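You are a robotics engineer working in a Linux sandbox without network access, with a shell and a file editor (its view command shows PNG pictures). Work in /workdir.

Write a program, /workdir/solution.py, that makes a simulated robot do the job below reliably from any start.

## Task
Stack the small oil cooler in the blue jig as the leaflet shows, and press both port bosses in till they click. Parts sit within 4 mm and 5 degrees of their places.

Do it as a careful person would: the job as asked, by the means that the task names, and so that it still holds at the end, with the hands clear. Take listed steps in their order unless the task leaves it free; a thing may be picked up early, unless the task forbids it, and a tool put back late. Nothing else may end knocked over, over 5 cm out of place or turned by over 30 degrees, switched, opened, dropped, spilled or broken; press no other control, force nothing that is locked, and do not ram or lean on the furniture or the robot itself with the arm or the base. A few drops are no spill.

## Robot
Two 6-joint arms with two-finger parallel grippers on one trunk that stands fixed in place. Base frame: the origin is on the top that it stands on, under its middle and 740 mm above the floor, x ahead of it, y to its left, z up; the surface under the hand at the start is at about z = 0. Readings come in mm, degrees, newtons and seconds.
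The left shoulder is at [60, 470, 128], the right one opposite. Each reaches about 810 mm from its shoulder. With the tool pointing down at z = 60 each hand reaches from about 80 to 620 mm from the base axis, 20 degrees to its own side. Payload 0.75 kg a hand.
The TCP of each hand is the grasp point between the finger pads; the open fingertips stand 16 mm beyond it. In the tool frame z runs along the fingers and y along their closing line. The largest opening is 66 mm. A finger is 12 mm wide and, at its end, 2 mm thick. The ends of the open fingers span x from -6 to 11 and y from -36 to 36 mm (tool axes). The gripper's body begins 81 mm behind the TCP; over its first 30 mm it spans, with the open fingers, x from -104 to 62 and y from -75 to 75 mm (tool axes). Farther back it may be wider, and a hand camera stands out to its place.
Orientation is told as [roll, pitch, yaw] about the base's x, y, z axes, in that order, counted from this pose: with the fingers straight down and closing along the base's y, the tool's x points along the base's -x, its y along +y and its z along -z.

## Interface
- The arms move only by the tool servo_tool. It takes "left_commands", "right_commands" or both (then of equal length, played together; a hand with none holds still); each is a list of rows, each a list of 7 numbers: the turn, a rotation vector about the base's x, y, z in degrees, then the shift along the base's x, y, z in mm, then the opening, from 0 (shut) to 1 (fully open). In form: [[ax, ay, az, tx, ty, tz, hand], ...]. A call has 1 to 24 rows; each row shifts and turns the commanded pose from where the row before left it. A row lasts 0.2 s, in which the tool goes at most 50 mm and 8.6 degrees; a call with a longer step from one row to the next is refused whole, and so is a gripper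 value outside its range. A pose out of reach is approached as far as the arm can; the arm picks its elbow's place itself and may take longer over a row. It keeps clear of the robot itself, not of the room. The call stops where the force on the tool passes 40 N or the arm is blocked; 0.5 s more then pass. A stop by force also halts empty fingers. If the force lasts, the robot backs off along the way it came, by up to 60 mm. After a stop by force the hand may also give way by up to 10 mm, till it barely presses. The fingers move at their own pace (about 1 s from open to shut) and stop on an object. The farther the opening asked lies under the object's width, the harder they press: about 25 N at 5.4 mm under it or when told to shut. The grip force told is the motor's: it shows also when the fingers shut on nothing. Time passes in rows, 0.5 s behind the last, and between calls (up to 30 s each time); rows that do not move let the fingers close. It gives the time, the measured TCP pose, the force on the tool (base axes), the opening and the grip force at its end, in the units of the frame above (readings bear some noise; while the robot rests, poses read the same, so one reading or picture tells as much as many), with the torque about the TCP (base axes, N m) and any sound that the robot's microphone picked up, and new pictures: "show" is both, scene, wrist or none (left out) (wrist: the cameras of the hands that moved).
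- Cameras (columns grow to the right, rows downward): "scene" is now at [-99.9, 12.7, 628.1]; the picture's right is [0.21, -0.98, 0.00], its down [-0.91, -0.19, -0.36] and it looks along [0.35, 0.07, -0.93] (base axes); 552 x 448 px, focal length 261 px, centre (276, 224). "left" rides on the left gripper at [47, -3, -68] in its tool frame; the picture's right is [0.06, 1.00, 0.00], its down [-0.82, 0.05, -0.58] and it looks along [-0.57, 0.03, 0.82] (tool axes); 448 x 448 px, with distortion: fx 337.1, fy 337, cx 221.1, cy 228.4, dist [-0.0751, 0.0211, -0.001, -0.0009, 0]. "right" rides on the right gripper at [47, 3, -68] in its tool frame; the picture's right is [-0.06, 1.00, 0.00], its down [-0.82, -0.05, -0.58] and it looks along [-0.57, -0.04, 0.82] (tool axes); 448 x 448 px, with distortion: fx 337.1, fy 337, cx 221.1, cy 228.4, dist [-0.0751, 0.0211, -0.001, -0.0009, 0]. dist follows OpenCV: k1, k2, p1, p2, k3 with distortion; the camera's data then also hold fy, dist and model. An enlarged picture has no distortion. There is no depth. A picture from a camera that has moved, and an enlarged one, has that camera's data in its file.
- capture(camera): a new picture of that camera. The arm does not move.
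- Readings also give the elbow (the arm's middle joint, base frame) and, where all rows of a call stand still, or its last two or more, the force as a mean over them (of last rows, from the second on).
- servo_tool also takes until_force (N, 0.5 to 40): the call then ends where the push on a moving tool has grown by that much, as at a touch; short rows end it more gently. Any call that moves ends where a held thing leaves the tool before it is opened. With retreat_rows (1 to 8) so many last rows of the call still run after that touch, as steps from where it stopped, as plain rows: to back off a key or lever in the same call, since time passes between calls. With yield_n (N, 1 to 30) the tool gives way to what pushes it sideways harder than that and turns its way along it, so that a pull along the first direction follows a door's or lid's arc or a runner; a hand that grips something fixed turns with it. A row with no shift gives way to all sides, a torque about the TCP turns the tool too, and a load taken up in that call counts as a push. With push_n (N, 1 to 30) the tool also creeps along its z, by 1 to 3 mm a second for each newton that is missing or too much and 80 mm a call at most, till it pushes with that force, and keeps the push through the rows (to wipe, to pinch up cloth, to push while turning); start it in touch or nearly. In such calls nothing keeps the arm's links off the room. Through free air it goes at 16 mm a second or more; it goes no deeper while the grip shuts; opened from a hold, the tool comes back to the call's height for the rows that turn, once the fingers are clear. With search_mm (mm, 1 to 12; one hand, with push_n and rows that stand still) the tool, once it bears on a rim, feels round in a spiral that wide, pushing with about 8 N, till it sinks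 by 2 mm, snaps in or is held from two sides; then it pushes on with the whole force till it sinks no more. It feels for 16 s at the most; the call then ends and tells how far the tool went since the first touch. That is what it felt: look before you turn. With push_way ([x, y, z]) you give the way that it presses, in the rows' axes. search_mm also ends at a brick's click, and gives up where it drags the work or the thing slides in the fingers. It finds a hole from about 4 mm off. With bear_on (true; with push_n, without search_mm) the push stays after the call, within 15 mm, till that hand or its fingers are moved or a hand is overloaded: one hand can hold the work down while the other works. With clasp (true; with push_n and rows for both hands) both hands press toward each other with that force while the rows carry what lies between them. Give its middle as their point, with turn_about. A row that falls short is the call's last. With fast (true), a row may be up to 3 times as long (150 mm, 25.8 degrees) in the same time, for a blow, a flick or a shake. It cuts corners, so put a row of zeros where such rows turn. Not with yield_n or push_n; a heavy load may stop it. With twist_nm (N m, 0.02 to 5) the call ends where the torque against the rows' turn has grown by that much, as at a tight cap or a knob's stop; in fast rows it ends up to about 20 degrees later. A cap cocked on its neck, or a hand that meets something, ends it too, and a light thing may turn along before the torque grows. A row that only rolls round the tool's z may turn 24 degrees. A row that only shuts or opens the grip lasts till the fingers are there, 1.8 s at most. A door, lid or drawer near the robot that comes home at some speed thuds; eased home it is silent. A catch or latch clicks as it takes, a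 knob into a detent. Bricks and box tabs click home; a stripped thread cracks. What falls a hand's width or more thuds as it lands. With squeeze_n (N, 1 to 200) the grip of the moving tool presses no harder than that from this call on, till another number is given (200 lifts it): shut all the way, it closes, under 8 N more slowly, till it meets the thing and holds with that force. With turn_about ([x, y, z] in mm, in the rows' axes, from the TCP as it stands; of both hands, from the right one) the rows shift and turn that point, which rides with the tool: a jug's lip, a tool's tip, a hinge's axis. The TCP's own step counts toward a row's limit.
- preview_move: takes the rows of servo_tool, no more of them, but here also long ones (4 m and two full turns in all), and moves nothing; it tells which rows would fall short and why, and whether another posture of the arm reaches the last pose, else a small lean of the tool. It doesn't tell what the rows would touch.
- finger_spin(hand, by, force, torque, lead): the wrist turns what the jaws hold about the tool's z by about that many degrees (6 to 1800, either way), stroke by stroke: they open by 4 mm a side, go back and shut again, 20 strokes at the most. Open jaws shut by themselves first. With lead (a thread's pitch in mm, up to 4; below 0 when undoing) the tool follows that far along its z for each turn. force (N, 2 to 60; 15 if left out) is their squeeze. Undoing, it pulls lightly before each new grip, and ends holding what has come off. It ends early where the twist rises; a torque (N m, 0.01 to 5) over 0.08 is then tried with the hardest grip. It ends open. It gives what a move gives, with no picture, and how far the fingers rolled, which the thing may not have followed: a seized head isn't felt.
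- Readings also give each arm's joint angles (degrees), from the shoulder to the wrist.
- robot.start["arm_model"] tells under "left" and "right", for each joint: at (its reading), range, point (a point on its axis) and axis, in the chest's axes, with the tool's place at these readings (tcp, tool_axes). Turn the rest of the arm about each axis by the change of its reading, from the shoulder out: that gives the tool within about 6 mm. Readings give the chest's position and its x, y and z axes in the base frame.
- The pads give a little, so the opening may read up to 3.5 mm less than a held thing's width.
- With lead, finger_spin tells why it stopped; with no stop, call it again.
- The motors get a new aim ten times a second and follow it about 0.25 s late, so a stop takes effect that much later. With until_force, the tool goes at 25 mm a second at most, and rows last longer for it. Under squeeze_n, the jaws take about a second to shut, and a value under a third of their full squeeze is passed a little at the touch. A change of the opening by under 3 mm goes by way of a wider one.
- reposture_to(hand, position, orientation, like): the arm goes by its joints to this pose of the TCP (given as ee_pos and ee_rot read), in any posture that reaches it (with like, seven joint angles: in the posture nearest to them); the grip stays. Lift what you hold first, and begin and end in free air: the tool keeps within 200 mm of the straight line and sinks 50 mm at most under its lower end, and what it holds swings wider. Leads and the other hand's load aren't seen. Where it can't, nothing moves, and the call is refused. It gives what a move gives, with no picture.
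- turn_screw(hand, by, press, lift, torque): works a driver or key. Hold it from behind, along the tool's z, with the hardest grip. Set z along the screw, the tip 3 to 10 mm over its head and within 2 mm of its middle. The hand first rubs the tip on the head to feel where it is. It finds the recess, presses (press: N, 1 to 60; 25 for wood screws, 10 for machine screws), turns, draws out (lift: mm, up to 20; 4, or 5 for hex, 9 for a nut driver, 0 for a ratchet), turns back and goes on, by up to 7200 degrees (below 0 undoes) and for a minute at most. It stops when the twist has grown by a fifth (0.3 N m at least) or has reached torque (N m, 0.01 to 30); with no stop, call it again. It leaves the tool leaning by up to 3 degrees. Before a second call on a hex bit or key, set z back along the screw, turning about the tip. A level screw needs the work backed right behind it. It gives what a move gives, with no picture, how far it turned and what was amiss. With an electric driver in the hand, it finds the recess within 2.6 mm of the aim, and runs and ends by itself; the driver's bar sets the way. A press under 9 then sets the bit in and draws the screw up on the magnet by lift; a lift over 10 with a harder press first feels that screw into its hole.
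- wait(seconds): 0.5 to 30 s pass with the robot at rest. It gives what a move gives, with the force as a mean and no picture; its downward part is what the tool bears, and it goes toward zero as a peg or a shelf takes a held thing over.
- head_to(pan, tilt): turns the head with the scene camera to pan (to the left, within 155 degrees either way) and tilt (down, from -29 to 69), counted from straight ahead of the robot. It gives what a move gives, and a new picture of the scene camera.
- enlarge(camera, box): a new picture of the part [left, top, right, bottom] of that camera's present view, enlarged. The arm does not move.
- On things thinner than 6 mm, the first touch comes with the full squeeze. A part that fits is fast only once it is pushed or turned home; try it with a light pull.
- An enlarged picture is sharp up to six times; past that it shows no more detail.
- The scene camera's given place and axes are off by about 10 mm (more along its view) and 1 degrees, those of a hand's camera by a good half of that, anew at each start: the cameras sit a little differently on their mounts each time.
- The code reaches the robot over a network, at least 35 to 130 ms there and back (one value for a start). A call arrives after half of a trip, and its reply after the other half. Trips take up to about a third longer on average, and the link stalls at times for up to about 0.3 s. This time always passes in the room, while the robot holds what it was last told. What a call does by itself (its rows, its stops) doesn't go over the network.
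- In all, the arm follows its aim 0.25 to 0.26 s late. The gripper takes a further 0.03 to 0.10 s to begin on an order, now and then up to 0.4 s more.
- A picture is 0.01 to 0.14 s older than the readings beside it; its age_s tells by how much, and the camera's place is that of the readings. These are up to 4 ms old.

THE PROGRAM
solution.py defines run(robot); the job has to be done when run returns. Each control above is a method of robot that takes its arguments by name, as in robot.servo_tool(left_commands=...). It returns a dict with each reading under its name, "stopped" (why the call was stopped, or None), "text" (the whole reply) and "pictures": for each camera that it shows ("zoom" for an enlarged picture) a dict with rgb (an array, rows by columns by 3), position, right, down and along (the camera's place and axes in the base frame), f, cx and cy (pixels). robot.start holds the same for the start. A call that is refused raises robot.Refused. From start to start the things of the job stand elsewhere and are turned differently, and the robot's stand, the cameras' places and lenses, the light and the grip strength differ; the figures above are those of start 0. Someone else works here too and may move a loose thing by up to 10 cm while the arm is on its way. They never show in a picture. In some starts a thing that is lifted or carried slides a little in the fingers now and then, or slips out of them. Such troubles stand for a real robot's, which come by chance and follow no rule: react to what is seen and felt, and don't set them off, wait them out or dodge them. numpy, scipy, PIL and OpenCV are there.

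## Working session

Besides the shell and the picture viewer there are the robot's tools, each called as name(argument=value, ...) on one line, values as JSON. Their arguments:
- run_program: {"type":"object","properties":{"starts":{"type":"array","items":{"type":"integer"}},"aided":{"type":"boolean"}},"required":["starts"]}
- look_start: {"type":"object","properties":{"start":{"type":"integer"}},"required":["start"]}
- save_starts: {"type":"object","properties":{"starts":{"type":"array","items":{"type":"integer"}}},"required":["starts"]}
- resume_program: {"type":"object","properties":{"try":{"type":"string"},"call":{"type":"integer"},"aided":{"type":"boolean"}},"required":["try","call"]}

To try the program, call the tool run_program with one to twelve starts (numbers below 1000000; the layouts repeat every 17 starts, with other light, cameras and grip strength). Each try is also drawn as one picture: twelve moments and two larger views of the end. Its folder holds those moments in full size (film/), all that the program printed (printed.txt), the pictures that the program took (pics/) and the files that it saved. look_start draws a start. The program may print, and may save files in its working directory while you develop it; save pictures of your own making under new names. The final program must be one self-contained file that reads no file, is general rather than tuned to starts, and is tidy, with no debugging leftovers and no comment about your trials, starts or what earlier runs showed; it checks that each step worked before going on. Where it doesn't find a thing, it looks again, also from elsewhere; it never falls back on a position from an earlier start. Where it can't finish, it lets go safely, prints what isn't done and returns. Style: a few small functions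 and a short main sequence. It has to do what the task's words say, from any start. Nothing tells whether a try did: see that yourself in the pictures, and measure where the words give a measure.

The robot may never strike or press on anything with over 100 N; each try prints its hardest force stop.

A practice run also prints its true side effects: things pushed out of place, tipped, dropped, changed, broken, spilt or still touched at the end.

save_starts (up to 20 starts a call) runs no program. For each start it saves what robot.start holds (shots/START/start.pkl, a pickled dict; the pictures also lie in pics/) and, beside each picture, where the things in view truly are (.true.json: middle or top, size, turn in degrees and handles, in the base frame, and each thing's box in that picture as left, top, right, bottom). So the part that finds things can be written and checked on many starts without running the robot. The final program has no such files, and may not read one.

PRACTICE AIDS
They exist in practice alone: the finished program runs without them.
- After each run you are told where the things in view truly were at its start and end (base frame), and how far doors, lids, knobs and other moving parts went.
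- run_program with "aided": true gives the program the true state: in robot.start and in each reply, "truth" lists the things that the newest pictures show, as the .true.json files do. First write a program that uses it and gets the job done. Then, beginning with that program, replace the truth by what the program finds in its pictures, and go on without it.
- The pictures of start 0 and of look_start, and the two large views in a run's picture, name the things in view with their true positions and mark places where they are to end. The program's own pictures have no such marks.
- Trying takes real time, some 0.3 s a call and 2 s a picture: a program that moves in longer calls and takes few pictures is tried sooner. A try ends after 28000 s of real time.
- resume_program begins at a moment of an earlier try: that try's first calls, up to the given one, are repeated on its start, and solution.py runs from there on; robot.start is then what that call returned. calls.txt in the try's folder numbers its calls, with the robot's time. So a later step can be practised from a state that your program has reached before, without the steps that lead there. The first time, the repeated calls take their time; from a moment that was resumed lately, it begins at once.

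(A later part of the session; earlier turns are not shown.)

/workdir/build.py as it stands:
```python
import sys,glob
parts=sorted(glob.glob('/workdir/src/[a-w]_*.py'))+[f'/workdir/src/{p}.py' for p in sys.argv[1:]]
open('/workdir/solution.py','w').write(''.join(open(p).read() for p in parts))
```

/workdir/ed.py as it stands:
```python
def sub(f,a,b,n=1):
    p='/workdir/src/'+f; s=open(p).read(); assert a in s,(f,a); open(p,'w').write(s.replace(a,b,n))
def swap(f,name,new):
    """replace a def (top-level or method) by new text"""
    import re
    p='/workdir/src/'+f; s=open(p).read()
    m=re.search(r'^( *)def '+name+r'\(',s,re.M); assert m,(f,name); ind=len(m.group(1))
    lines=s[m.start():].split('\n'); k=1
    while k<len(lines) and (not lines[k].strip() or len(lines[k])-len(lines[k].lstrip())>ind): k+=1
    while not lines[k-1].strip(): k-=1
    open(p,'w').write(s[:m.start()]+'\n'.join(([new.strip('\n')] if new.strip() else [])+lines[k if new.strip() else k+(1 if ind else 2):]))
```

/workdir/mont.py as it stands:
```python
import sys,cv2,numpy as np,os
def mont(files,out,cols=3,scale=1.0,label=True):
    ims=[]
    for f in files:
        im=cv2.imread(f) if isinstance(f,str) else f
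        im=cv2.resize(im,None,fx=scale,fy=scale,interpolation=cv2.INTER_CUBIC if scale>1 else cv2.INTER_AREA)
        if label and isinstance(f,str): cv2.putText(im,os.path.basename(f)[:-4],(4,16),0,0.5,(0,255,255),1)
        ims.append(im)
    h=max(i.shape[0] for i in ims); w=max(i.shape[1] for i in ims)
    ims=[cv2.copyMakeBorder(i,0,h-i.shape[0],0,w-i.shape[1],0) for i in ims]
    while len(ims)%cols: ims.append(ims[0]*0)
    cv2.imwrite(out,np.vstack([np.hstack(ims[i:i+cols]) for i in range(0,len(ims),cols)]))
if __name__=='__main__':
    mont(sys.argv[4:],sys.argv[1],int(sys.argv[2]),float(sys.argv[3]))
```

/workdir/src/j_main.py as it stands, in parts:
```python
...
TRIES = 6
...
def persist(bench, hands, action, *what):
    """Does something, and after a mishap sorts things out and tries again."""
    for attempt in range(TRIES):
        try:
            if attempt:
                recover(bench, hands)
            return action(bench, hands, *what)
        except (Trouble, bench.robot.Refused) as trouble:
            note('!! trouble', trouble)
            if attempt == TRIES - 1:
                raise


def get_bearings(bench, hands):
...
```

run_program(starts=[154,155,156,157,158,159,160,161,162,163,164,165])

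```text
start 154: the program ran to its end; ended at 1170 s after 811 calls; force stops 0; side effects: none; picture: runs/055_start154/film.png
truly, at the start (base frame, mm): lower tank middle [185.0, 330.0, 15.0], turned 83.0 degrees; flat tube middle [315.0, 312.0, 64.0], turned -97.0 degrees; flat tube middle [311.0, 282.0, 64.0], turned -97.0 degrees; flat tube middle [308.0, 252.0, 64.0], turned -97.0 degrees; flat tube middle [304.0, 223.0, 64.0], turned -97.0 degrees; flat tube middle [301.0, 193.0, 64.0], turned -97.0 degrees; flat tube middle [298.0, 163.0, 64.0], turned -97.0 degrees; side plate middle [318.0, 340.0, 64.0], turned -97.0 degrees; side plate middle [294.0, 131.0, 64.0], turned -97.0 degrees; fin strip middle [312.0, -209.0, 46.0], turned -92.0 degrees; fin strip middle [311.0, -239.0, 46.0], turned -92.0 degrees; fin strip middle [310.0, -269.0, 46.0], turned -92.0 degrees; fin strip middle [308.0, -299.0, 46.0], turned -92.0 degrees; fin strip middle [307.0, -329.0, 46.0], turned -92.0 degrees; fin strip middle [306.0, -359.0, 46.0], turned -92.0 degrees; fin strip middle [305.0, -389.0, 46.0], turned -92.0 degrees
truly, at the end (base frame, mm): lower tank middle [170.0, 0.0, 25.0], turned 90.0 degrees; flat tube middle [170.0, 47.0, 76.0], turned -90.0 degrees; flat tube middle [170.0, 28.0, 76.0], turned -90.0 degrees; flat tube middle [170.0, 9.0, 76.0], turned -90.0 degrees; flat tube middle [170.0, -10.0, 76.0], turned -90.0 degrees; flat tube middle [170.0, -29.0, 76.0], turned -90.0 degrees; flat tube middle [170.0, -48.0, 76.0], turned -90.0 degrees; side plate middle [170.0, 64.0, 76.0], turned -90.0 degrees; side plate middle [170.0, -65.0, 76.0], turned -90.0 degrees; fin strip middle [169.0, 38.0, 80.0], turned -90.0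 degrees; fin strip middle [169.0, 18.0, 80.0], turned -90.0 degrees; fin strip middle [169.0, 0.0, 80.0], turned -90.0 degrees; fin strip middle [170.0, -19.0, 80.0], turned -90.0 degrees; fin strip middle [170.0, -38.0, 80.0], turned -90.0 degrees; fin strip middle [169.0, -58.0, 80.0], turned -90.0 degrees; fin strip middle [170.0, 57.0, 80.0], turned -90.0 degrees
The cooler is stacked, and both bosses have clicked in.

start 155: the program ran to its end; ended at 1144 s after 843 calls; force stops 0; side effects: none; picture: runs/055_start155/film.png
truly, at the start (base frame, mm): lower tank middle [13.0, 155.0, 15.0], turned 177.0 degrees; flat tube middle [160.0, 310.0, 64.0], turned -90.0 degrees; flat tube middle [160.0, 280.0, 64.0], turned -90.0 degrees; flat tube middle [160.0, 250.0, 64.0], turned -90.0 degrees; flat tube middle [160.0, 220.0, 64.0], turned -90.0 degrees; flat tube middle [161.0, 190.0, 64.0], turned -90.0 degrees; flat tube middle [161.0, 160.0, 64.0], turned -90.0 degrees; side plate middle [160.0, 338.0, 64.0], turned -90.0 degrees; side plate middle [161.0, 128.0, 64.0], turned -90.0 degrees; fin strip middle [215.0, -284.0, 46.0], turned -93.0 degrees; fin strip middle [214.0, -314.0, 46.0], turned -93.0 degrees; fin strip middle [212.0, -344.0, 46.0], turned -93.0 degrees; fin strip middle [210.0, -374.0, 46.0], turned -93.0 degrees; fin strip middle [209.0, -404.0, 46.0], turned -93.0 degrees; fin strip middle [207.0, -434.0, 46.0], turned -93.0 degrees; fin strip middle [206.0, -464.0, 46.0], turned -93.0 degrees
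truly, at the end (base frame, mm): lower tank middle [120.0, -49.0, 25.0], turned -90.0 degrees; flat tube middle [120.0, -2.0, 76.0], turned -90.0 degrees; flat tube middle [120.0, -21.0, 76.0], turned -90.0 degrees; flat tube middle [120.0, -40.0, 76.0], turned -90.0 degrees; flat tube middle [120.0, -59.0, 76.0], turned -90.0 degrees; flat tube middle [120.0, -78.0, 76.0], turned -90.0 degrees; flat tube middle [120.0, -97.0, 76.0], turned -90.0 degrees; side plate middle [120.0, 15.0, 76.0], turned -90.0 degrees; fin strip middle [120.0, 7.0, 80.0], turned -90.0 degrees; fin strip middle [119.0, -11.0, 80.0], turned -90.0 degrees; fin strip middle [119.0, -30.0, 80.0], turned -90.0 degrees; fin strip middle [120.0, -49.0, 80.0], turned -90.0 degrees; fin strip middle [120.0, -68.0, 80.0], turned -90.0 degrees; fin strip middle [120.0, -87.0, 80.0], turned 90.0 degrees; fin strip middle [122.0, -106.0, 80.0], turned 90.0 degrees; header plate middle [119.0, -50.0, 127.0], turned -90.0 degrees
The cooler is stacked, and both bosses have clicked in.

start 156: the program ran to its end; ended at 1032 s after 844 calls; force stops 0; side effects: none; picture: runs/055_start156/film.png
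truly, at the start (base frame, mm): lower tank middle [56.0, 172.0, 15.0], turned -119.0 degrees; flat tube middle [261.0, 309.0, 64.0], turned -81.0 degrees; flat tube middle [265.0, 280.0, 64.0], turned -81.0 degrees; flat tube middle [270.0, 250.0, 64.0], turned -81.0 degrees; flat tube middle [275.0, 221.0, 64.0], turned -81.0 degrees; flat tube middle [280.0, 191.0, 64.0], turned -81.0 degrees; flat tube middle [284.0, 161.0, 64.0], turned -81.0 degrees; side plate middle [256.0, 337.0, 64.0], turned -81.0 degrees; side plate middle [289.0, 130.0, 64.0], turned -81.0 degrees; fin strip middle [248.0, -191.0, 46.0], turned -88.0 degrees; fin strip middle [249.0, -221.0, 46.0], turned -88.0 degrees; fin strip middle [250.0, -251.0, 46.0], turned -88.0 degrees; fin strip middle [251.0, -281.0, 46.0], turned -88.0 degrees; fin strip middle [252.0, -311.0, 46.0], turned -88.0 degrees; fin strip middle [253.0, -341.0, 46.0], turned -88.0 degrees; fin strip middle [255.0, -371.0, 46.0], turned -88.0 degrees
truly, at the end (base frame, mm): lower tank middle [169.0, -1.0, 25.0], turned -90.0 degrees; flat tube middle [169.0, 47.0, 76.0], turned -90.0 degrees; flat tube middle [169.0, 28.0, 76.0], turned -90.0 degrees; flat tube middle [169.0, 9.0, 76.0], turned -90.0 degrees; flat tube middle [169.0, -10.0, 76.0], turned -90.0 degrees; flat tube middle [170.0, -29.0, 76.0], turned -90.0 degrees; flat tube middle [169.0, -48.0, 76.0], turned -90.0 degrees; side plate middle [169.0, 64.0, 76.0], turned -90.0 degrees; side plate middle [169.0, -65.0, 76.0], turned -90.0 degrees; fin strip middle [170.0, 57.0, 80.0], turned 90.0 degrees; fin strip middle [169.0, 37.0, 80.0], turned -90.0 degrees; fin strip middle [169.0, 18.0, 80.0], turned -90.0 degrees; fin strip middle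 [170.0, 0.0, 80.0], turned -90.0 degrees; fin strip middle [169.0, -20.0, 80.0], turned -90.0 degrees; fin strip middle [170.0, -39.0, 80.0], turned -90.0 degrees; fin strip middle [169.0, -57.0, 80.0], turned -90.0 degrees
The cooler is stacked, and both bosses have clicked in.

start 157: the program ran to its end; ended at 1227 s after 848 calls; force stops 0; side effects: none; picture: runs/055_start157/film.png
truly, at the start (base frame, mm): lower tank middle [47.0, 275.0, 15.0], turned -92.0 degrees; flat tube middle [214.0, 340.0, 64.0], turned -93.0 degrees; flat tube middle [212.0, 310.0, 64.0], turned -93.0 degrees; flat tube middle [211.0, 280.0, 64.0], turned -93.0 degrees; flat tube middle [209.0, 250.0, 64.0], turned -93.0 degrees; flat tube middle [208.0, 220.0, 64.0], turned -93.0 degrees; flat tube middle [207.0, 190.0, 64.0], turned -93.0 degrees; side plate middle [215.0, 368.0, 64.0], turned -93.0 degrees; side plate middle [205.0, 158.0, 64.0], turned -93.0 degrees; fin strip middle [178.0, -243.0, 46.0], turned -78.0 degrees; fin strip middle [185.0, -272.0, 46.0], turned -78.0 degrees; fin strip middle [191.0, -301.0, 46.0], turned -78.0 degrees; fin strip middle [197.0, -331.0, 46.0], turned -78.0 degrees; fin strip middle [204.0, -360.0, 46.0], turned -78.0 degrees; fin strip middle [210.0, -389.0, 46.0], turned -78.0 degrees; fin strip middle [217.0, -419.0, 46.0], turned -78.0 degrees
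truly, at the end (base frame, mm): lower tank middle [120.0, -51.0, 25.0], turned -90.0 degrees; flat tube middle [120.0, -79.0, 76.0], turned -90.0 degrees; flat tube middle [120.0, -60.0, 76.0], turned -90.0 degrees; flat tube middle [120.0, -3.0, 76.0], turned -90.0 degrees; flat tube middle [120.0, -22.0, 76.0], turned -90.0 degrees; flat tube middle [120.0, -41.0, 76.0], turned -90.0 degrees; flat tube middle [120.0, -98.0, 76.0], turned -90.0 degrees; side plate middle [120.0, 14.0, 76.0], turned 90.0 degrees; side plate middle [120.0, -115.0, 76.0], turned -90.0 degrees; fin strip middle [118.0, 6.0, 80.0], turned -90.0 degrees; fin strip middle [118.0, -12.0, 80.0], turned -90.0 degrees; fin strip middle [119.0, -31.0, 80.0], turned -90.0 degrees; fin strip middle [119.0, -50.0, 80.0], turned -90.0 degrees; fin strip middle [120.0, -70.0, 80.0], turned 90.0 degrees; fin strip middle [119.0, -107.0, 80.0], turned -90.0 degrees; fin strip middle [119.0, -88.0, 80.0], turned 90.0 degrees
The cooler is stacked, and both bosses have clicked in.

start 158: the program ran to its end; ended at 1024 s after 742 calls; force stops 0; side effects: none; picture: runs/055_start158/film.png
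truly, at the start (base frame, mm): lower tank middle [19.0, 176.0, 15.0], turned -94.0 degrees; flat tube middle [245.0, 346.0, 64.0], turned -90.0 degrees; flat tube middle [245.0, 316.0, 64.0], turned -90.0 degrees; flat tube middle [245.0, 286.0, 64.0], turned -90.0 degrees; flat tube middle [245.0, 256.0, 64.0], turned -90.0 degrees; flat tube middle [245.0, 226.0, 64.0], turned -90.0 degrees; flat tube middle [245.0, 196.0, 64.0], turned -90.0 degrees; side plate middle [246.0, 374.0, 64.0], turned -90.0 degrees; side plate middle [245.0, 164.0, 64.0], turned -90.0 degrees; fin strip middle [244.0, -212.0, 46.0], turned -70.0 degrees; fin strip middle [254.0, -240.0, 46.0], turned -70.0 degrees; fin strip middle [264.0, -268.0, 46.0], turned -70.0 degrees; fin strip middle [275.0, -296.0, 46.0], turned -70.0 degrees; fin strip middle [285.0, -324.0, 46.0], turned -70.0 degrees; fin strip middle [296.0, -352.0, 46.0], turned -70.0 degrees; fin strip middle [306.0, -380.0, 46.0], turned -70.0 degrees
truly, at the end (base frame, mm): lower tank middle [170.0, -1.0, 25.0], turned -90.0 degrees; flat tube middle [170.0, 47.0, 76.0], turned -90.0 degrees; flat tube middle [171.0, 28.0, 76.0], turned -90.0 degrees; flat tube middle [170.0, 9.0, 76.0], turned -90.0 degrees; flat tube middle [171.0, -10.0, 76.0], turned -90.0 degrees; flat tube middle [170.0, -29.0, 76.0], turned -90.0 degrees; flat tube middle [171.0, -48.0, 76.0], turned -90.0 degrees; side plate middle [170.0, 64.0, 76.0], turned -90.0 degrees; fin strip middle [171.0, 37.0, 80.0], turned -90.0 degrees; fin strip middle [170.0, 18.0, 80.0], turned -90.0 degrees; fin strip middle [170.0, -1.0, 80.0], turned -90.0 degrees; fin strip middle [170.0, -20.0, 80.0], turned -90.0 degrees; fin strip middle [170.0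, -39.0, 80.0], turned -90.0 degrees; fin strip middle [171.0, -58.0, 80.0], turned -90.0 degrees; fin strip middle [171.0, 57.0, 80.0], turned -90.0 degrees; header plate middle [170.0, 0.0, 127.0], turned -90.0 degrees
The cooler is stacked, and both bosses have clicked in.

start 159: the program ran to its end; ended at 1143 s after 825 calls; force stops 0; side effects: none; picture: runs/055_start159/film.png
truly, at the start (base frame, mm): lower tank middle [85.0, 286.0, 15.0], turned -84.0 degrees; flat tube middle [249.0, 332.0, 64.0], turned -103.0 degrees; flat tube middle [243.0, 303.0, 64.0], turned -103.0 degrees; flat tube middle [236.0, 274.0, 64.0], turned -103.0 degrees; flat tube middle [229.0, 244.0, 64.0], turned -103.0 degrees; flat tube middle [223.0, 215.0, 64.0], turned -103.0 degrees; flat tube middle [216.0, 186.0, 64.0], turned -103.0 degrees; side plate middle [255.0, 359.0, 64.0], turned -103.0 degrees; side plate middle [209.0, 155.0, 64.0], turned -103.0 degrees; fin strip middle [227.0, -201.0, 46.0], turned -98.0 degrees; fin strip middle [223.0, -230.0, 46.0], turned -98.0 degrees; fin strip middle [219.0, -260.0, 46.0], turned -98.0 degrees; fin strip middle [215.0, -290.0, 46.0], turned -98.0 degrees; fin strip middle [211.0, -320.0, 46.0], turned -98.0 degrees; fin strip middle [207.0, -349.0, 46.0], turned -98.0 degrees; fin strip middle [203.0, -379.0, 46.0], turned -98.0 degrees
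truly, at the end (base frame, mm): lower tank middle [120.0, -50.0, 25.0], turned -90.0 degrees; flat tube middle [120.0, -79.0, 76.0], turned -90.0 degrees; flat tube middle [120.0, -60.0, 76.0], turned -90.0 degrees; flat tube middle [120.0, -3.0, 76.0], turned -90.0 degrees; flat tube middle [120.0, -22.0, 76.0], turned -90.0 degrees; flat tube middle [120.0, -41.0, 76.0], turned -90.0 degrees; flat tube middle [120.0, -98.0, 76.0], turned -91.0 degrees; side plate middle [121.0, 14.0, 76.0], turned -90.0 degrees; side plate middle [120.0, -115.0, 76.0], turned -90.0 degrees; fin strip middle [122.0, 7.0, 80.0], turned -90.0 degrees; fin strip middle [121.0, -12.0, 80.0], turned -90.0 degrees; fin strip middle [120.0, -32.0, 80.0], turned -90.0 degrees; fin strip middle [122.0, -50.0, 80.0], turned -90.0 degrees; fin strip middle [121.0, -69.0, 80.0], turned -90.0 degrees; fin strip middle [120.0, -88.0, 80.0], turned -90.0 degrees; fin strip middle [121.0, -107.0, 80.0], turned -91.0 degrees
The cooler is stacked, and both bosses have clicked in.

start 160: the program ran to its end; ended at 1108 s after 769 calls; force stops 0; side effects: none; picture: runs/055_start160/film.png
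truly, at the start (base frame, mm): lower tank middle [16.0, 249.0, 15.0], turned -105.0 degrees; flat tube middle [241.0, 416.0, 64.0], turned -85.0 degrees; flat tube middle [244.0, 386.0, 64.0], turned -85.0 degrees; flat tube middle [247.0, 356.0, 64.0], turned -85.0 degrees; flat tube middle [250.0, 326.0, 64.0], turned -85.0 degrees; flat tube middle [252.0, 296.0, 64.0], turned -85.0 degrees; flat tube middle [255.0, 266.0, 64.0], turned -85.0 degrees; side plate middle [239.0, 442.0, 64.0], turned -85.0 degrees; side plate middle [258.0, 235.0, 64.0], turned -85.0 degrees; fin strip middle [299.0, -74.0, 46.0], turned -98.0 degrees; fin strip middle [294.0, -103.0, 46.0], turned -98.0 degrees; fin strip middle [290.0, -133.0, 46.0], turned -98.0 degrees; fin strip middle [286.0, -163.0, 46.0], turned -98.0 degrees; fin strip middle [282.0, -192.0, 46.0], turned -98.0 degrees; fin strip middle [277.0, -222.0, 46.0], turned -98.0 degrees; fin strip middle [273.0, -252.0, 46.0], turned -98.0 degrees
truly, at the end (base frame, mm): lower tank middle [169.0, 49.0, 25.0], turned -90.0 degrees; flat tube middle [169.0, 97.0, 76.0], turned -90.0 degrees; flat tube middle [169.0, 78.0, 76.0], turned -90.0 degrees; flat tube middle [169.0, 59.0, 76.0], turned -90.0 degrees; flat tube middle [169.0, 40.0, 76.0], turned -90.0 degrees; flat tube middle [170.0, 21.0, 76.0], turned -90.0 degrees; flat tube middle [169.0, 2.0, 76.0], turned -90.0 degrees; side plate middle [169.0, 114.0, 76.0], turned -90.0 degrees; fin strip middle [168.0, 107.0, 80.0], turned -90.0 degrees; fin strip middle [169.0, 68.0, 80.0], turned -90.0 degrees; fin strip middle [169.0, 50.0, 80.0], turned -90.0 degrees; fin strip middle [170.0, 31.0, 80.0], turned -90.0 degrees; fin strip middle [169.0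, 12.0, 80.0], turned -90.0 degrees; fin strip middle [169.0, -8.0, 80.0], turned -90.0 degrees; fin strip middle [169.0, 87.0, 80.0], turned 90.0 degrees; header plate middle [169.0, 49.0, 127.0], turned 90.0 degrees
The cooler is stacked, and both bosses have clicked in.

start 161: the program ran to its end; ended at 1096 s after 791 calls; force stops 0; side effects: none; picture: runs/055_start161/film.png
truly, at the start (base frame, mm): lower tank middle [82.0, 213.0, 15.0], turned -21.0 degrees; flat tube middle [304.0, 291.0, 64.0], turned -92.0 degrees; flat tube middle [303.0, 261.0, 64.0], turned -92.0 degrees; flat tube middle [302.0, 231.0, 64.0], turned -92.0 degrees; flat tube middle [301.0, 201.0, 64.0], turned -92.0 degrees; flat tube middle [299.0, 171.0, 64.0], turned -92.0 degrees; flat tube middle [298.0, 141.0, 64.0], turned -92.0 degrees; side plate middle [305.0, 319.0, 64.0], turned -92.0 degrees; side plate middle [297.0, 109.0, 64.0], turned -92.0 degrees; fin strip middle [317.0, -162.0, 46.0], turned -93.0 degrees; fin strip middle [315.0, -192.0, 46.0], turned -93.0 degrees; fin strip middle [314.0, -222.0, 46.0], turned -93.0 degrees; fin strip middle [313.0, -252.0, 46.0], turned -93.0 degrees; fin strip middle [311.0, -282.0, 46.0], turned -93.0 degrees; fin strip middle [310.0, -312.0, 46.0], turned -93.0 degrees; fin strip middle [308.0, -342.0, 46.0], turned -93.0 degrees
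truly, at the end (base frame, mm): lower tank middle [170.0, -1.0, 25.0], turned -90.0 degrees; flat tube middle [170.0, 47.0, 76.0], turned -90.0 degrees; flat tube middle [170.0, 28.0, 76.0], turned -90.0 degrees; flat tube middle [170.0, 9.0, 76.0], turned -90.0 degrees; flat tube middle [170.0, -10.0, 76.0], turned -90.0 degrees; flat tube middle [170.0, -29.0, 76.0], turned -90.0 degrees; flat tube middle [170.0, -48.0, 76.0], turned -90.0 degrees; side plate middle [170.0, 64.0, 76.0], turned -90.0 degrees; fin strip middle [171.0, 56.0, 80.0], turned 90.0 degrees; fin strip middle [170.0, 37.0, 80.0], turned -90.0 degrees; fin strip middle [171.0, 18.0, 80.0], turned -90.0 degrees; fin strip middle [169.0, -1.0, 80.0], turned -90.0 degrees; fin strip middle [170.0, -20.0, 80.0], turned -90.0 degrees; fin strip middle [170.0, -39.0, 80.0], turned -90.0 degrees; fin strip middle [170.0, -58.0, 80.0], turned -90.0 degrees; header plate middle [170.0, -1.0, 127.0], turned 90.0 degrees
The cooler is stacked, and both bosses have clicked in.

start 162: the program ran to its end; ended at 1083 s after 782 calls; force stops 0; side effects: none; picture: runs/055_start162/film.png
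truly, at the start (base frame, mm): lower tank middle [146.0, 303.0, 15.0], turned -122.0 degrees; flat tube middle [276.0, 361.0, 64.0], turned -77.0 degrees; flat tube middle [283.0, 332.0, 64.0], turned -77.0 degrees; flat tube middle [290.0, 302.0, 64.0], turned -77.0 degrees; flat tube middle [297.0, 273.0, 64.0], turned -77.0 degrees; flat tube middle [303.0, 244.0, 64.0], turned -77.0 degrees; flat tube middle [310.0, 215.0, 64.0], turned -77.0 degrees; side plate middle [270.0, 388.0, 64.0], turned -77.0 degrees; side plate middle [317.0, 183.0, 64.0], turned -77.0 degrees; fin strip middle [303.0, -207.0, 46.0], turned -108.0 degrees; fin strip middle [294.0, -236.0, 46.0], turned -108.0 degrees; fin strip middle [284.0, -265.0, 46.0], turned -108.0 degrees; fin strip middle [275.0, -293.0, 46.0], turned -108.0 degrees; fin strip middle [266.0, -322.0, 46.0], turned -108.0 degrees; fin strip middle [257.0, -350.0, 46.0], turned -108.0 degrees; fin strip middle [247.0, -379.0, 46.0], turned -108.0 degrees
truly, at the end (base frame, mm): lower tank middle [171.0, -1.0, 25.0], turned -90.0 degrees; flat tube middle [170.0, 47.0, 76.0], turned -90.0 degrees; flat tube middle [170.0, 28.0, 76.0], turned -90.0 degrees; flat tube middle [170.0, 9.0, 76.0], turned -90.0 degrees; flat tube middle [170.0, -10.0, 76.0], turned -90.0 degrees; flat tube middle [170.0, -29.0, 76.0], turned -90.0 degrees; flat tube middle [171.0, -48.0, 76.0], turned -90.0 degrees; side plate middle [170.0, 64.0, 76.0], turned -90.0 degrees; side plate middle [170.0, -65.0, 76.0], turned -90.0 degrees; fin strip middle [170.0, 57.0, 80.0], turned 90.0 degrees; fin strip middle [171.0, 38.0, 80.0], turned -90.0 degrees; fin strip middle [172.0, 19.0, 80.0], turned -90.0 degrees; fin strip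 middle [171.0, 0.0, 80.0], turned -90.0 degrees; fin strip middle [170.0, -20.0, 80.0], turned -90.0 degrees; fin strip middle [172.0, -39.0, 80.0], turned -90.0 degrees; fin strip middle [171.0, -58.0, 80.0], turned -90.0 degrees
The cooler is stacked, and both bosses have clicked in.

start 163: the program ran to its end; ended at 1123 s after 809 calls; force stops 0; side effects: none; picture: runs/055_start163/film.png
truly, at the start (base frame, mm): lower tank middle [21.0, 197.0, 15.0], turned -155.0 degrees; flat tube middle [216.0, 394.0, 64.0], turned -100.0 degrees; flat tube middle [211.0, 364.0, 64.0], turned -100.0 degrees; flat tube middle [206.0, 335.0, 64.0], turned -100.0 degrees; flat tube middle [200.0, 305.0, 64.0], turned -100.0 degrees; flat tube middle [195.0, 275.0, 64.0], turned -100.0 degrees; flat tube middle [190.0, 246.0, 64.0], turned -100.0 degrees; side plate middle [221.0, 421.0, 64.0], turned -100.0 degrees; side plate middle [184.0, 214.0, 64.0], turned -100.0 degrees; fin strip middle [192.0, -178.0, 46.0], turned -96.0 degrees; fin strip middle [189.0, -208.0, 46.0], turned -96.0 degrees; fin strip middle [186.0, -238.0, 46.0], turned -96.0 degrees; fin strip middle [182.0, -268.0, 46.0], turned -96.0 degrees; fin strip middle [179.0, -297.0, 46.0], turned -96.0 degrees; fin strip middle [176.0, -327.0, 46.0], turned -96.0 degrees; fin strip middle [172.0, -357.0, 46.0], turned -96.0 degrees
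truly, at the end (base frame, mm): lower tank middle [120.0, 0.0, 25.0], turned -90.0 degrees; flat tube middle [121.0, 47.0, 76.0], turned -90.0 degrees; flat tube middle [120.0, 28.0, 76.0], turned 90.0 degrees; flat tube middle [120.0, 9.0, 76.0], turned -90.0 degrees; flat tube middle [120.0, -10.0, 76.0], turned -90.0 degrees; flat tube middle [120.0, -29.0, 76.0], turned -90.0 degrees; flat tube middle [120.0, -48.0, 76.0], turned -90.0 degrees; side plate middle [121.0, 64.0, 76.0], turned -90.0 degrees; fin strip middle [122.0, 57.0, 80.0], turned -90.0 degrees; fin strip middle [122.0, 37.0, 80.0], turned -90.0 degrees; fin strip middle [122.0, 18.0, 80.0], turned -90.0 degrees; fin strip middle [121.0, -1.0, 80.0], turned -90.0 degrees; fin strip middle [121.0, -19.0, 80.0], turned -90.0 degrees; fin strip middle [121.0, -38.0, 80.0], turned 90.0 degrees; fin strip middle [121.0, -57.0, 80.0], turned 90.0 degrees; header plate middle [120.0, -1.0, 127.0], turned 90.0 degrees
The cooler is stacked, and both bosses have clicked in.

start 164: the program ran to its end; ended at 1093 s after 782 calls; force stops 0; side effects: none; picture: runs/055_start164/film.png
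truly, at the start (base frame, mm): lower tank middle [58.0, 283.0, 15.0], turned -164.0 degrees; flat tube middle [209.0, 366.0, 64.0], turned -89.0 degrees; flat tube middle [209.0, 336.0, 64.0], turned -89.0 degrees; flat tube middle [209.0, 306.0, 64.0], turned -89.0 degrees; flat tube middle [210.0, 276.0, 64.0], turned -89.0 degrees; flat tube middle [210.0, 246.0, 64.0], turned -89.0 degrees; flat tube middle [210.0, 216.0, 64.0], turned -89.0 degrees; side plate middle [208.0, 394.0, 64.0], turned -89.0 degrees; side plate middle [211.0, 184.0, 64.0], turned -89.0 degrees; fin strip middle [232.0, -198.0, 46.0], turned -101.0 degrees; fin strip middle [226.0, -228.0, 46.0], turned -101.0 degrees; fin strip middle [220.0, -257.0, 46.0], turned -101.0 degrees; fin strip middle [214.0, -286.0, 46.0], turned -101.0 degrees; fin strip middle [208.0, -316.0, 46.0], turned -101.0 degrees; fin strip middle [202.0, -345.0, 46.0], turned -101.0 degrees; fin strip middle [197.0, -375.0, 46.0], turned -101.0 degrees
truly, at the end (base frame, mm): lower tank middle [120.0, -1.0, 25.0], turned -90.0 degrees; flat tube middle [121.0, 47.0, 76.0], turned -90.0 degrees; flat tube middle [120.0, 28.0, 76.0], turned -90.0 degrees; flat tube middle [120.0, 9.0, 76.0], turned -90.0 degrees; flat tube middle [120.0, -10.0, 76.0], turned -90.0 degrees; flat tube middle [120.0, -29.0, 76.0], turned -90.0 degrees; flat tube middle [120.0, -48.0, 76.0], turned -90.0 degrees; side plate middle [120.0, 64.0, 76.0], turned 90.0 degrees; fin strip middle [120.0, 57.0, 80.0], turned -90.0 degrees; fin strip middle [121.0, 38.0, 80.0], turned -90.0 degrees; fin strip middle [120.0, 19.0, 80.0], turned -90.0 degrees; fin strip middle [119.0, 0.0, 80.0], turned -90.0 degrees; fin strip middle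 [120.0, -19.0, 80.0], turned -90.0 degrees; fin strip middle [120.0, -38.0, 80.0], turned -90.0 degrees; fin strip middle [120.0, -57.0, 80.0], turned 90.0 degrees; header plate middle [121.0, -1.0, 127.0], turned 90.0 degrees
The cooler is stacked, and both bosses have clicked in.

start 165: the program ran to its end; ended at 1051 s after 717 calls; force stops 0; side effects: none; picture: runs/055_start165/film.png
truly, at the start (base frame, mm): lower tank middle [272.0, -16.0, 15.0], turned 89.0 degrees; flat tube middle [243.0, 397.0, 64.0], turned -99.0 degrees; flat tube middle [239.0, 367.0, 64.0], turned -99.0 degrees; flat tube middle [234.0, 338.0, 64.0], turned -99.0 degrees; flat tube middle [230.0, 308.0, 64.0], turned -99.0 degrees; flat tube middle [225.0, 279.0, 64.0], turned -99.0 degrees; flat tube middle [220.0, 249.0, 64.0], turned -99.0 degrees; side plate middle [248.0, 425.0, 64.0], turned -99.0 degrees; side plate middle [216.0, 217.0, 64.0], turned -99.0 degrees; fin strip middle [270.0, -162.0, 46.0], turned -105.0 degrees; fin strip middle [262.0, -191.0, 46.0], turned -105.0 degrees; fin strip middle [254.0, -220.0, 46.0], turned -105.0 degrees; fin strip middle [247.0, -249.0, 46.0], turned -105.0 degrees; fin strip middle [239.0, -278.0, 46.0], turned -105.0 degrees; fin strip middle [231.0, -307.0, 46.0], turned -105.0 degrees; fin strip middle [223.0, -336.0, 46.0], turned -105.0 degrees
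truly, at the end (base frame, mm): lower tank middle [170.0, -1.0, 25.0], turned 90.0 degrees; flat tube middle [170.0, 47.0, 76.0], turned -90.0 degrees; flat tube middle [170.0, 28.0, 76.0], turned -90.0 degrees; flat tube middle [171.0, 9.0, 76.0], turned -90.0 degrees; flat tube middle [171.0, -10.0, 76.0], turned -90.0 degrees; flat tube middle [170.0, -29.0, 76.0], turned -90.0 degrees; flat tube middle [170.0, -48.0, 76.0], turned -90.0 degrees; side plate middle [171.0, 64.0, 76.0], turned -90.0 degrees; fin strip middle [171.0, 57.0, 80.0], turned -90.0 degrees; fin strip middle [172.0, 38.0, 80.0], turned -90.0 degrees; fin strip middle [172.0, 19.0, 80.0], turned -90.0 degrees; fin strip middle [171.0, 0.0, 80.0], turned -90.0 degrees; fin strip middle [171.0, -19.0, 80.0], turned -90.0 degrees; fin strip middle [170.0, -39.0, 80.0], turned -90.0 degrees; fin strip middle [170.0, -57.0, 80.0], turned -90.0 degrees; header plate middle [170.0, 0.0, 127.0], turned -91.0 degrees
The cooler is stacked, and both bosses have clicked in.
```

```bash
cd /workdir; cp solution.py solution_055.py; cat tmp/ends.py; echo; cat tmp/ends2.py; python3 tmp/ends2.py 055; cp tmp/a.png tmp/b.png; python3 tmp/ends.py 055; cat runs/055_*/printed.txt | sort | uniq -c
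```

```text
"""Last boss check and last overview crop of every try of a run."""
import sys,glob,json,cv2,numpy as np,os
sys.path.insert(0,'/workdir')
from mont import mont
ims=[]
for d in sorted(glob.glob(f'/workdir/runs/{sys.argv[1]}_start*'),key=lambda d:int(d.split('start')[-1])):
    fs=sorted(glob.glob(d+'/pics/*.png'),key=lambda f:int(os.path.basename(f).split('_')[0]))
    zs=[f for f in fs if f.endswith('zoom.png')]
    a=cv2.imread(zs[-1]); 
    cv2.putText(a,d.split('start')[-1]+' '+os.path.basename(zs[-1])[:3],(4,30),0,1,(0,255,255),2)
    ims.append(a)
mont(ims,'/workdir/tmp/a.png',4,0.6)

import sys,glob,json,cv2,numpy as np,os
sys.path.insert(0,'/workdir')
from mont import mont
ims=[]
for d in sorted(glob.glob(f'/workdir/runs/{sys.argv[1]}_start*'),key=lambda d:int(d.split('start')[-1])):
    a=cv2.imread(sorted(glob.glob(d+'/film/*.png'))[-1])
    h,w=a.shape[:2]
    a=cv2.resize(a[int(h*.33):int(h*.62),int(w*.33):int(w*.67)],(376,260),interpolation=cv2.INTER_CUBIC)
    cv2.putText(a,d.split('start')[-1],(4,20),0,0.7,(0,255,255),2)
    ims.append(a)
mont(ims,'/workdir/tmp/a.png',4,1)
     12 The cooler is stacked, and both bosses have clicked in.
```

View /workdir/tmp/a.png

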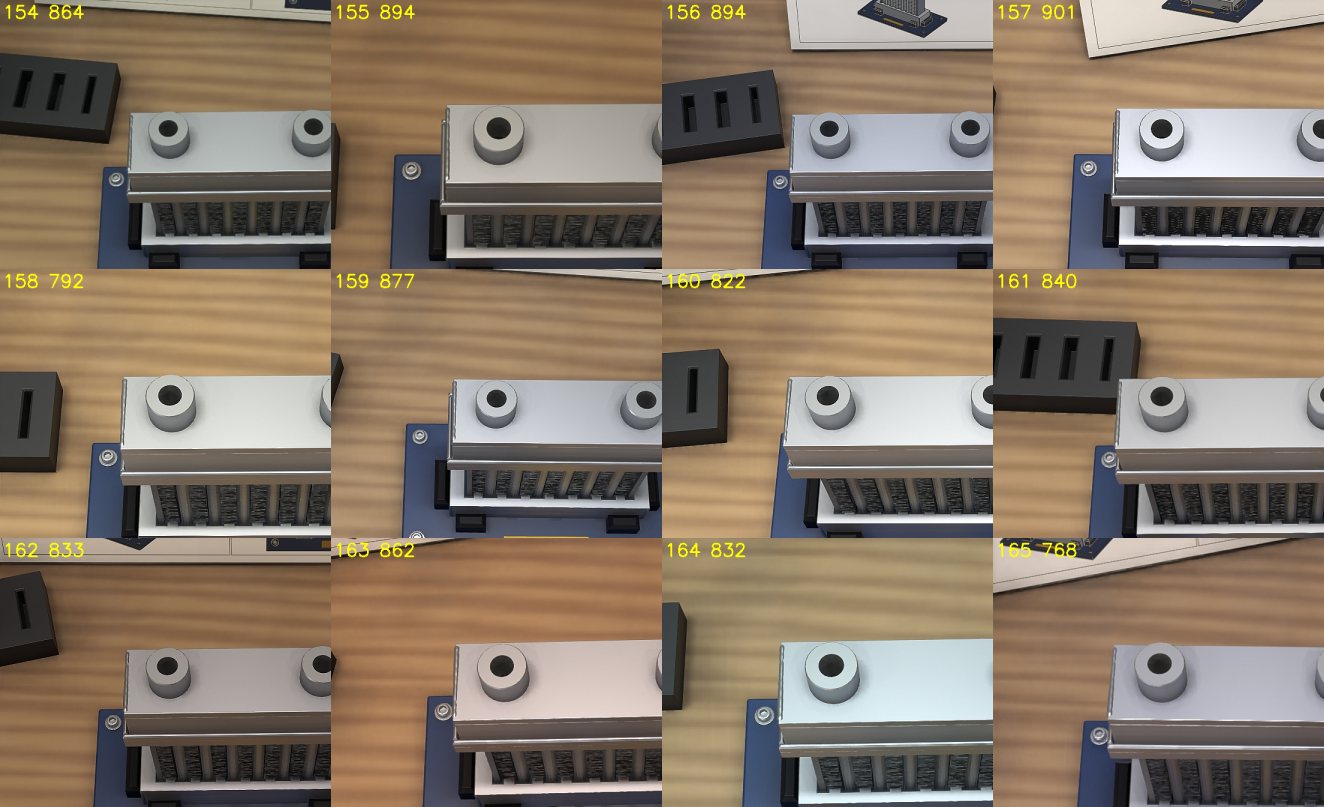

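View /workdir/tmp/b.png

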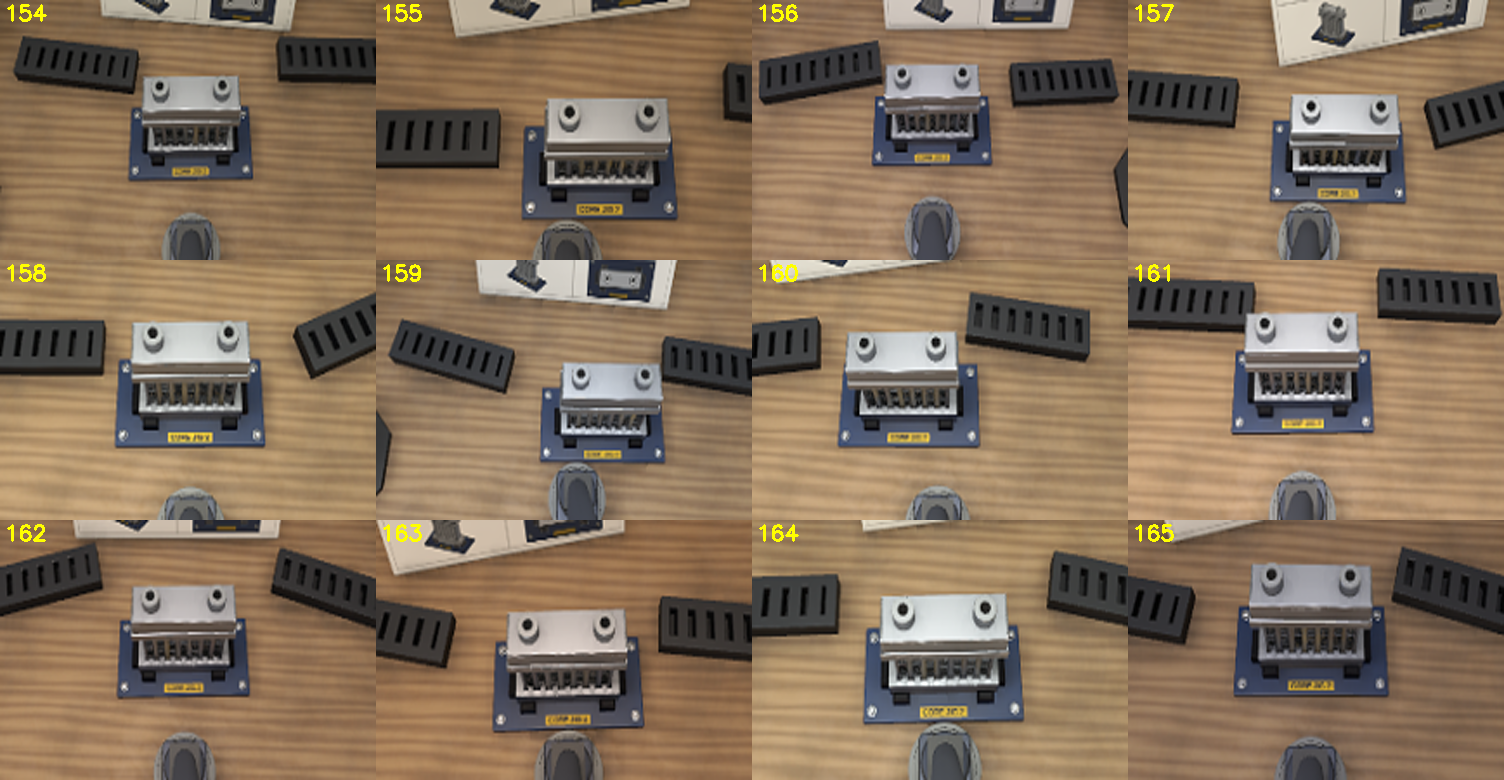

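```bash
cd /workdir; for d in runs/055_*; do echo -n "$(basename $d):$(ls $d/pics/*scene.png | wc -l) "; done; echo; cat > tmp/e.py <<'EOF'
from ed import *
sub('j_main.py', """            if attempt == TRIES - 1:
                raise
""", """            if attempt == TRIES - 1:
                raise
            print(f"Trying again: {trouble}.")
""")
EOF
PYTHONPATH=. python3 tmp/e.py; python3 build.py x_dbg
```

```text
055_start154:3 055_start155:4 055_start156:2 055_start157:3 055_start158:2 055_start159:3 055_start160:2 055_start161:3 055_start162:3 055_start163:2 055_start164:3 055_start165:2 
```

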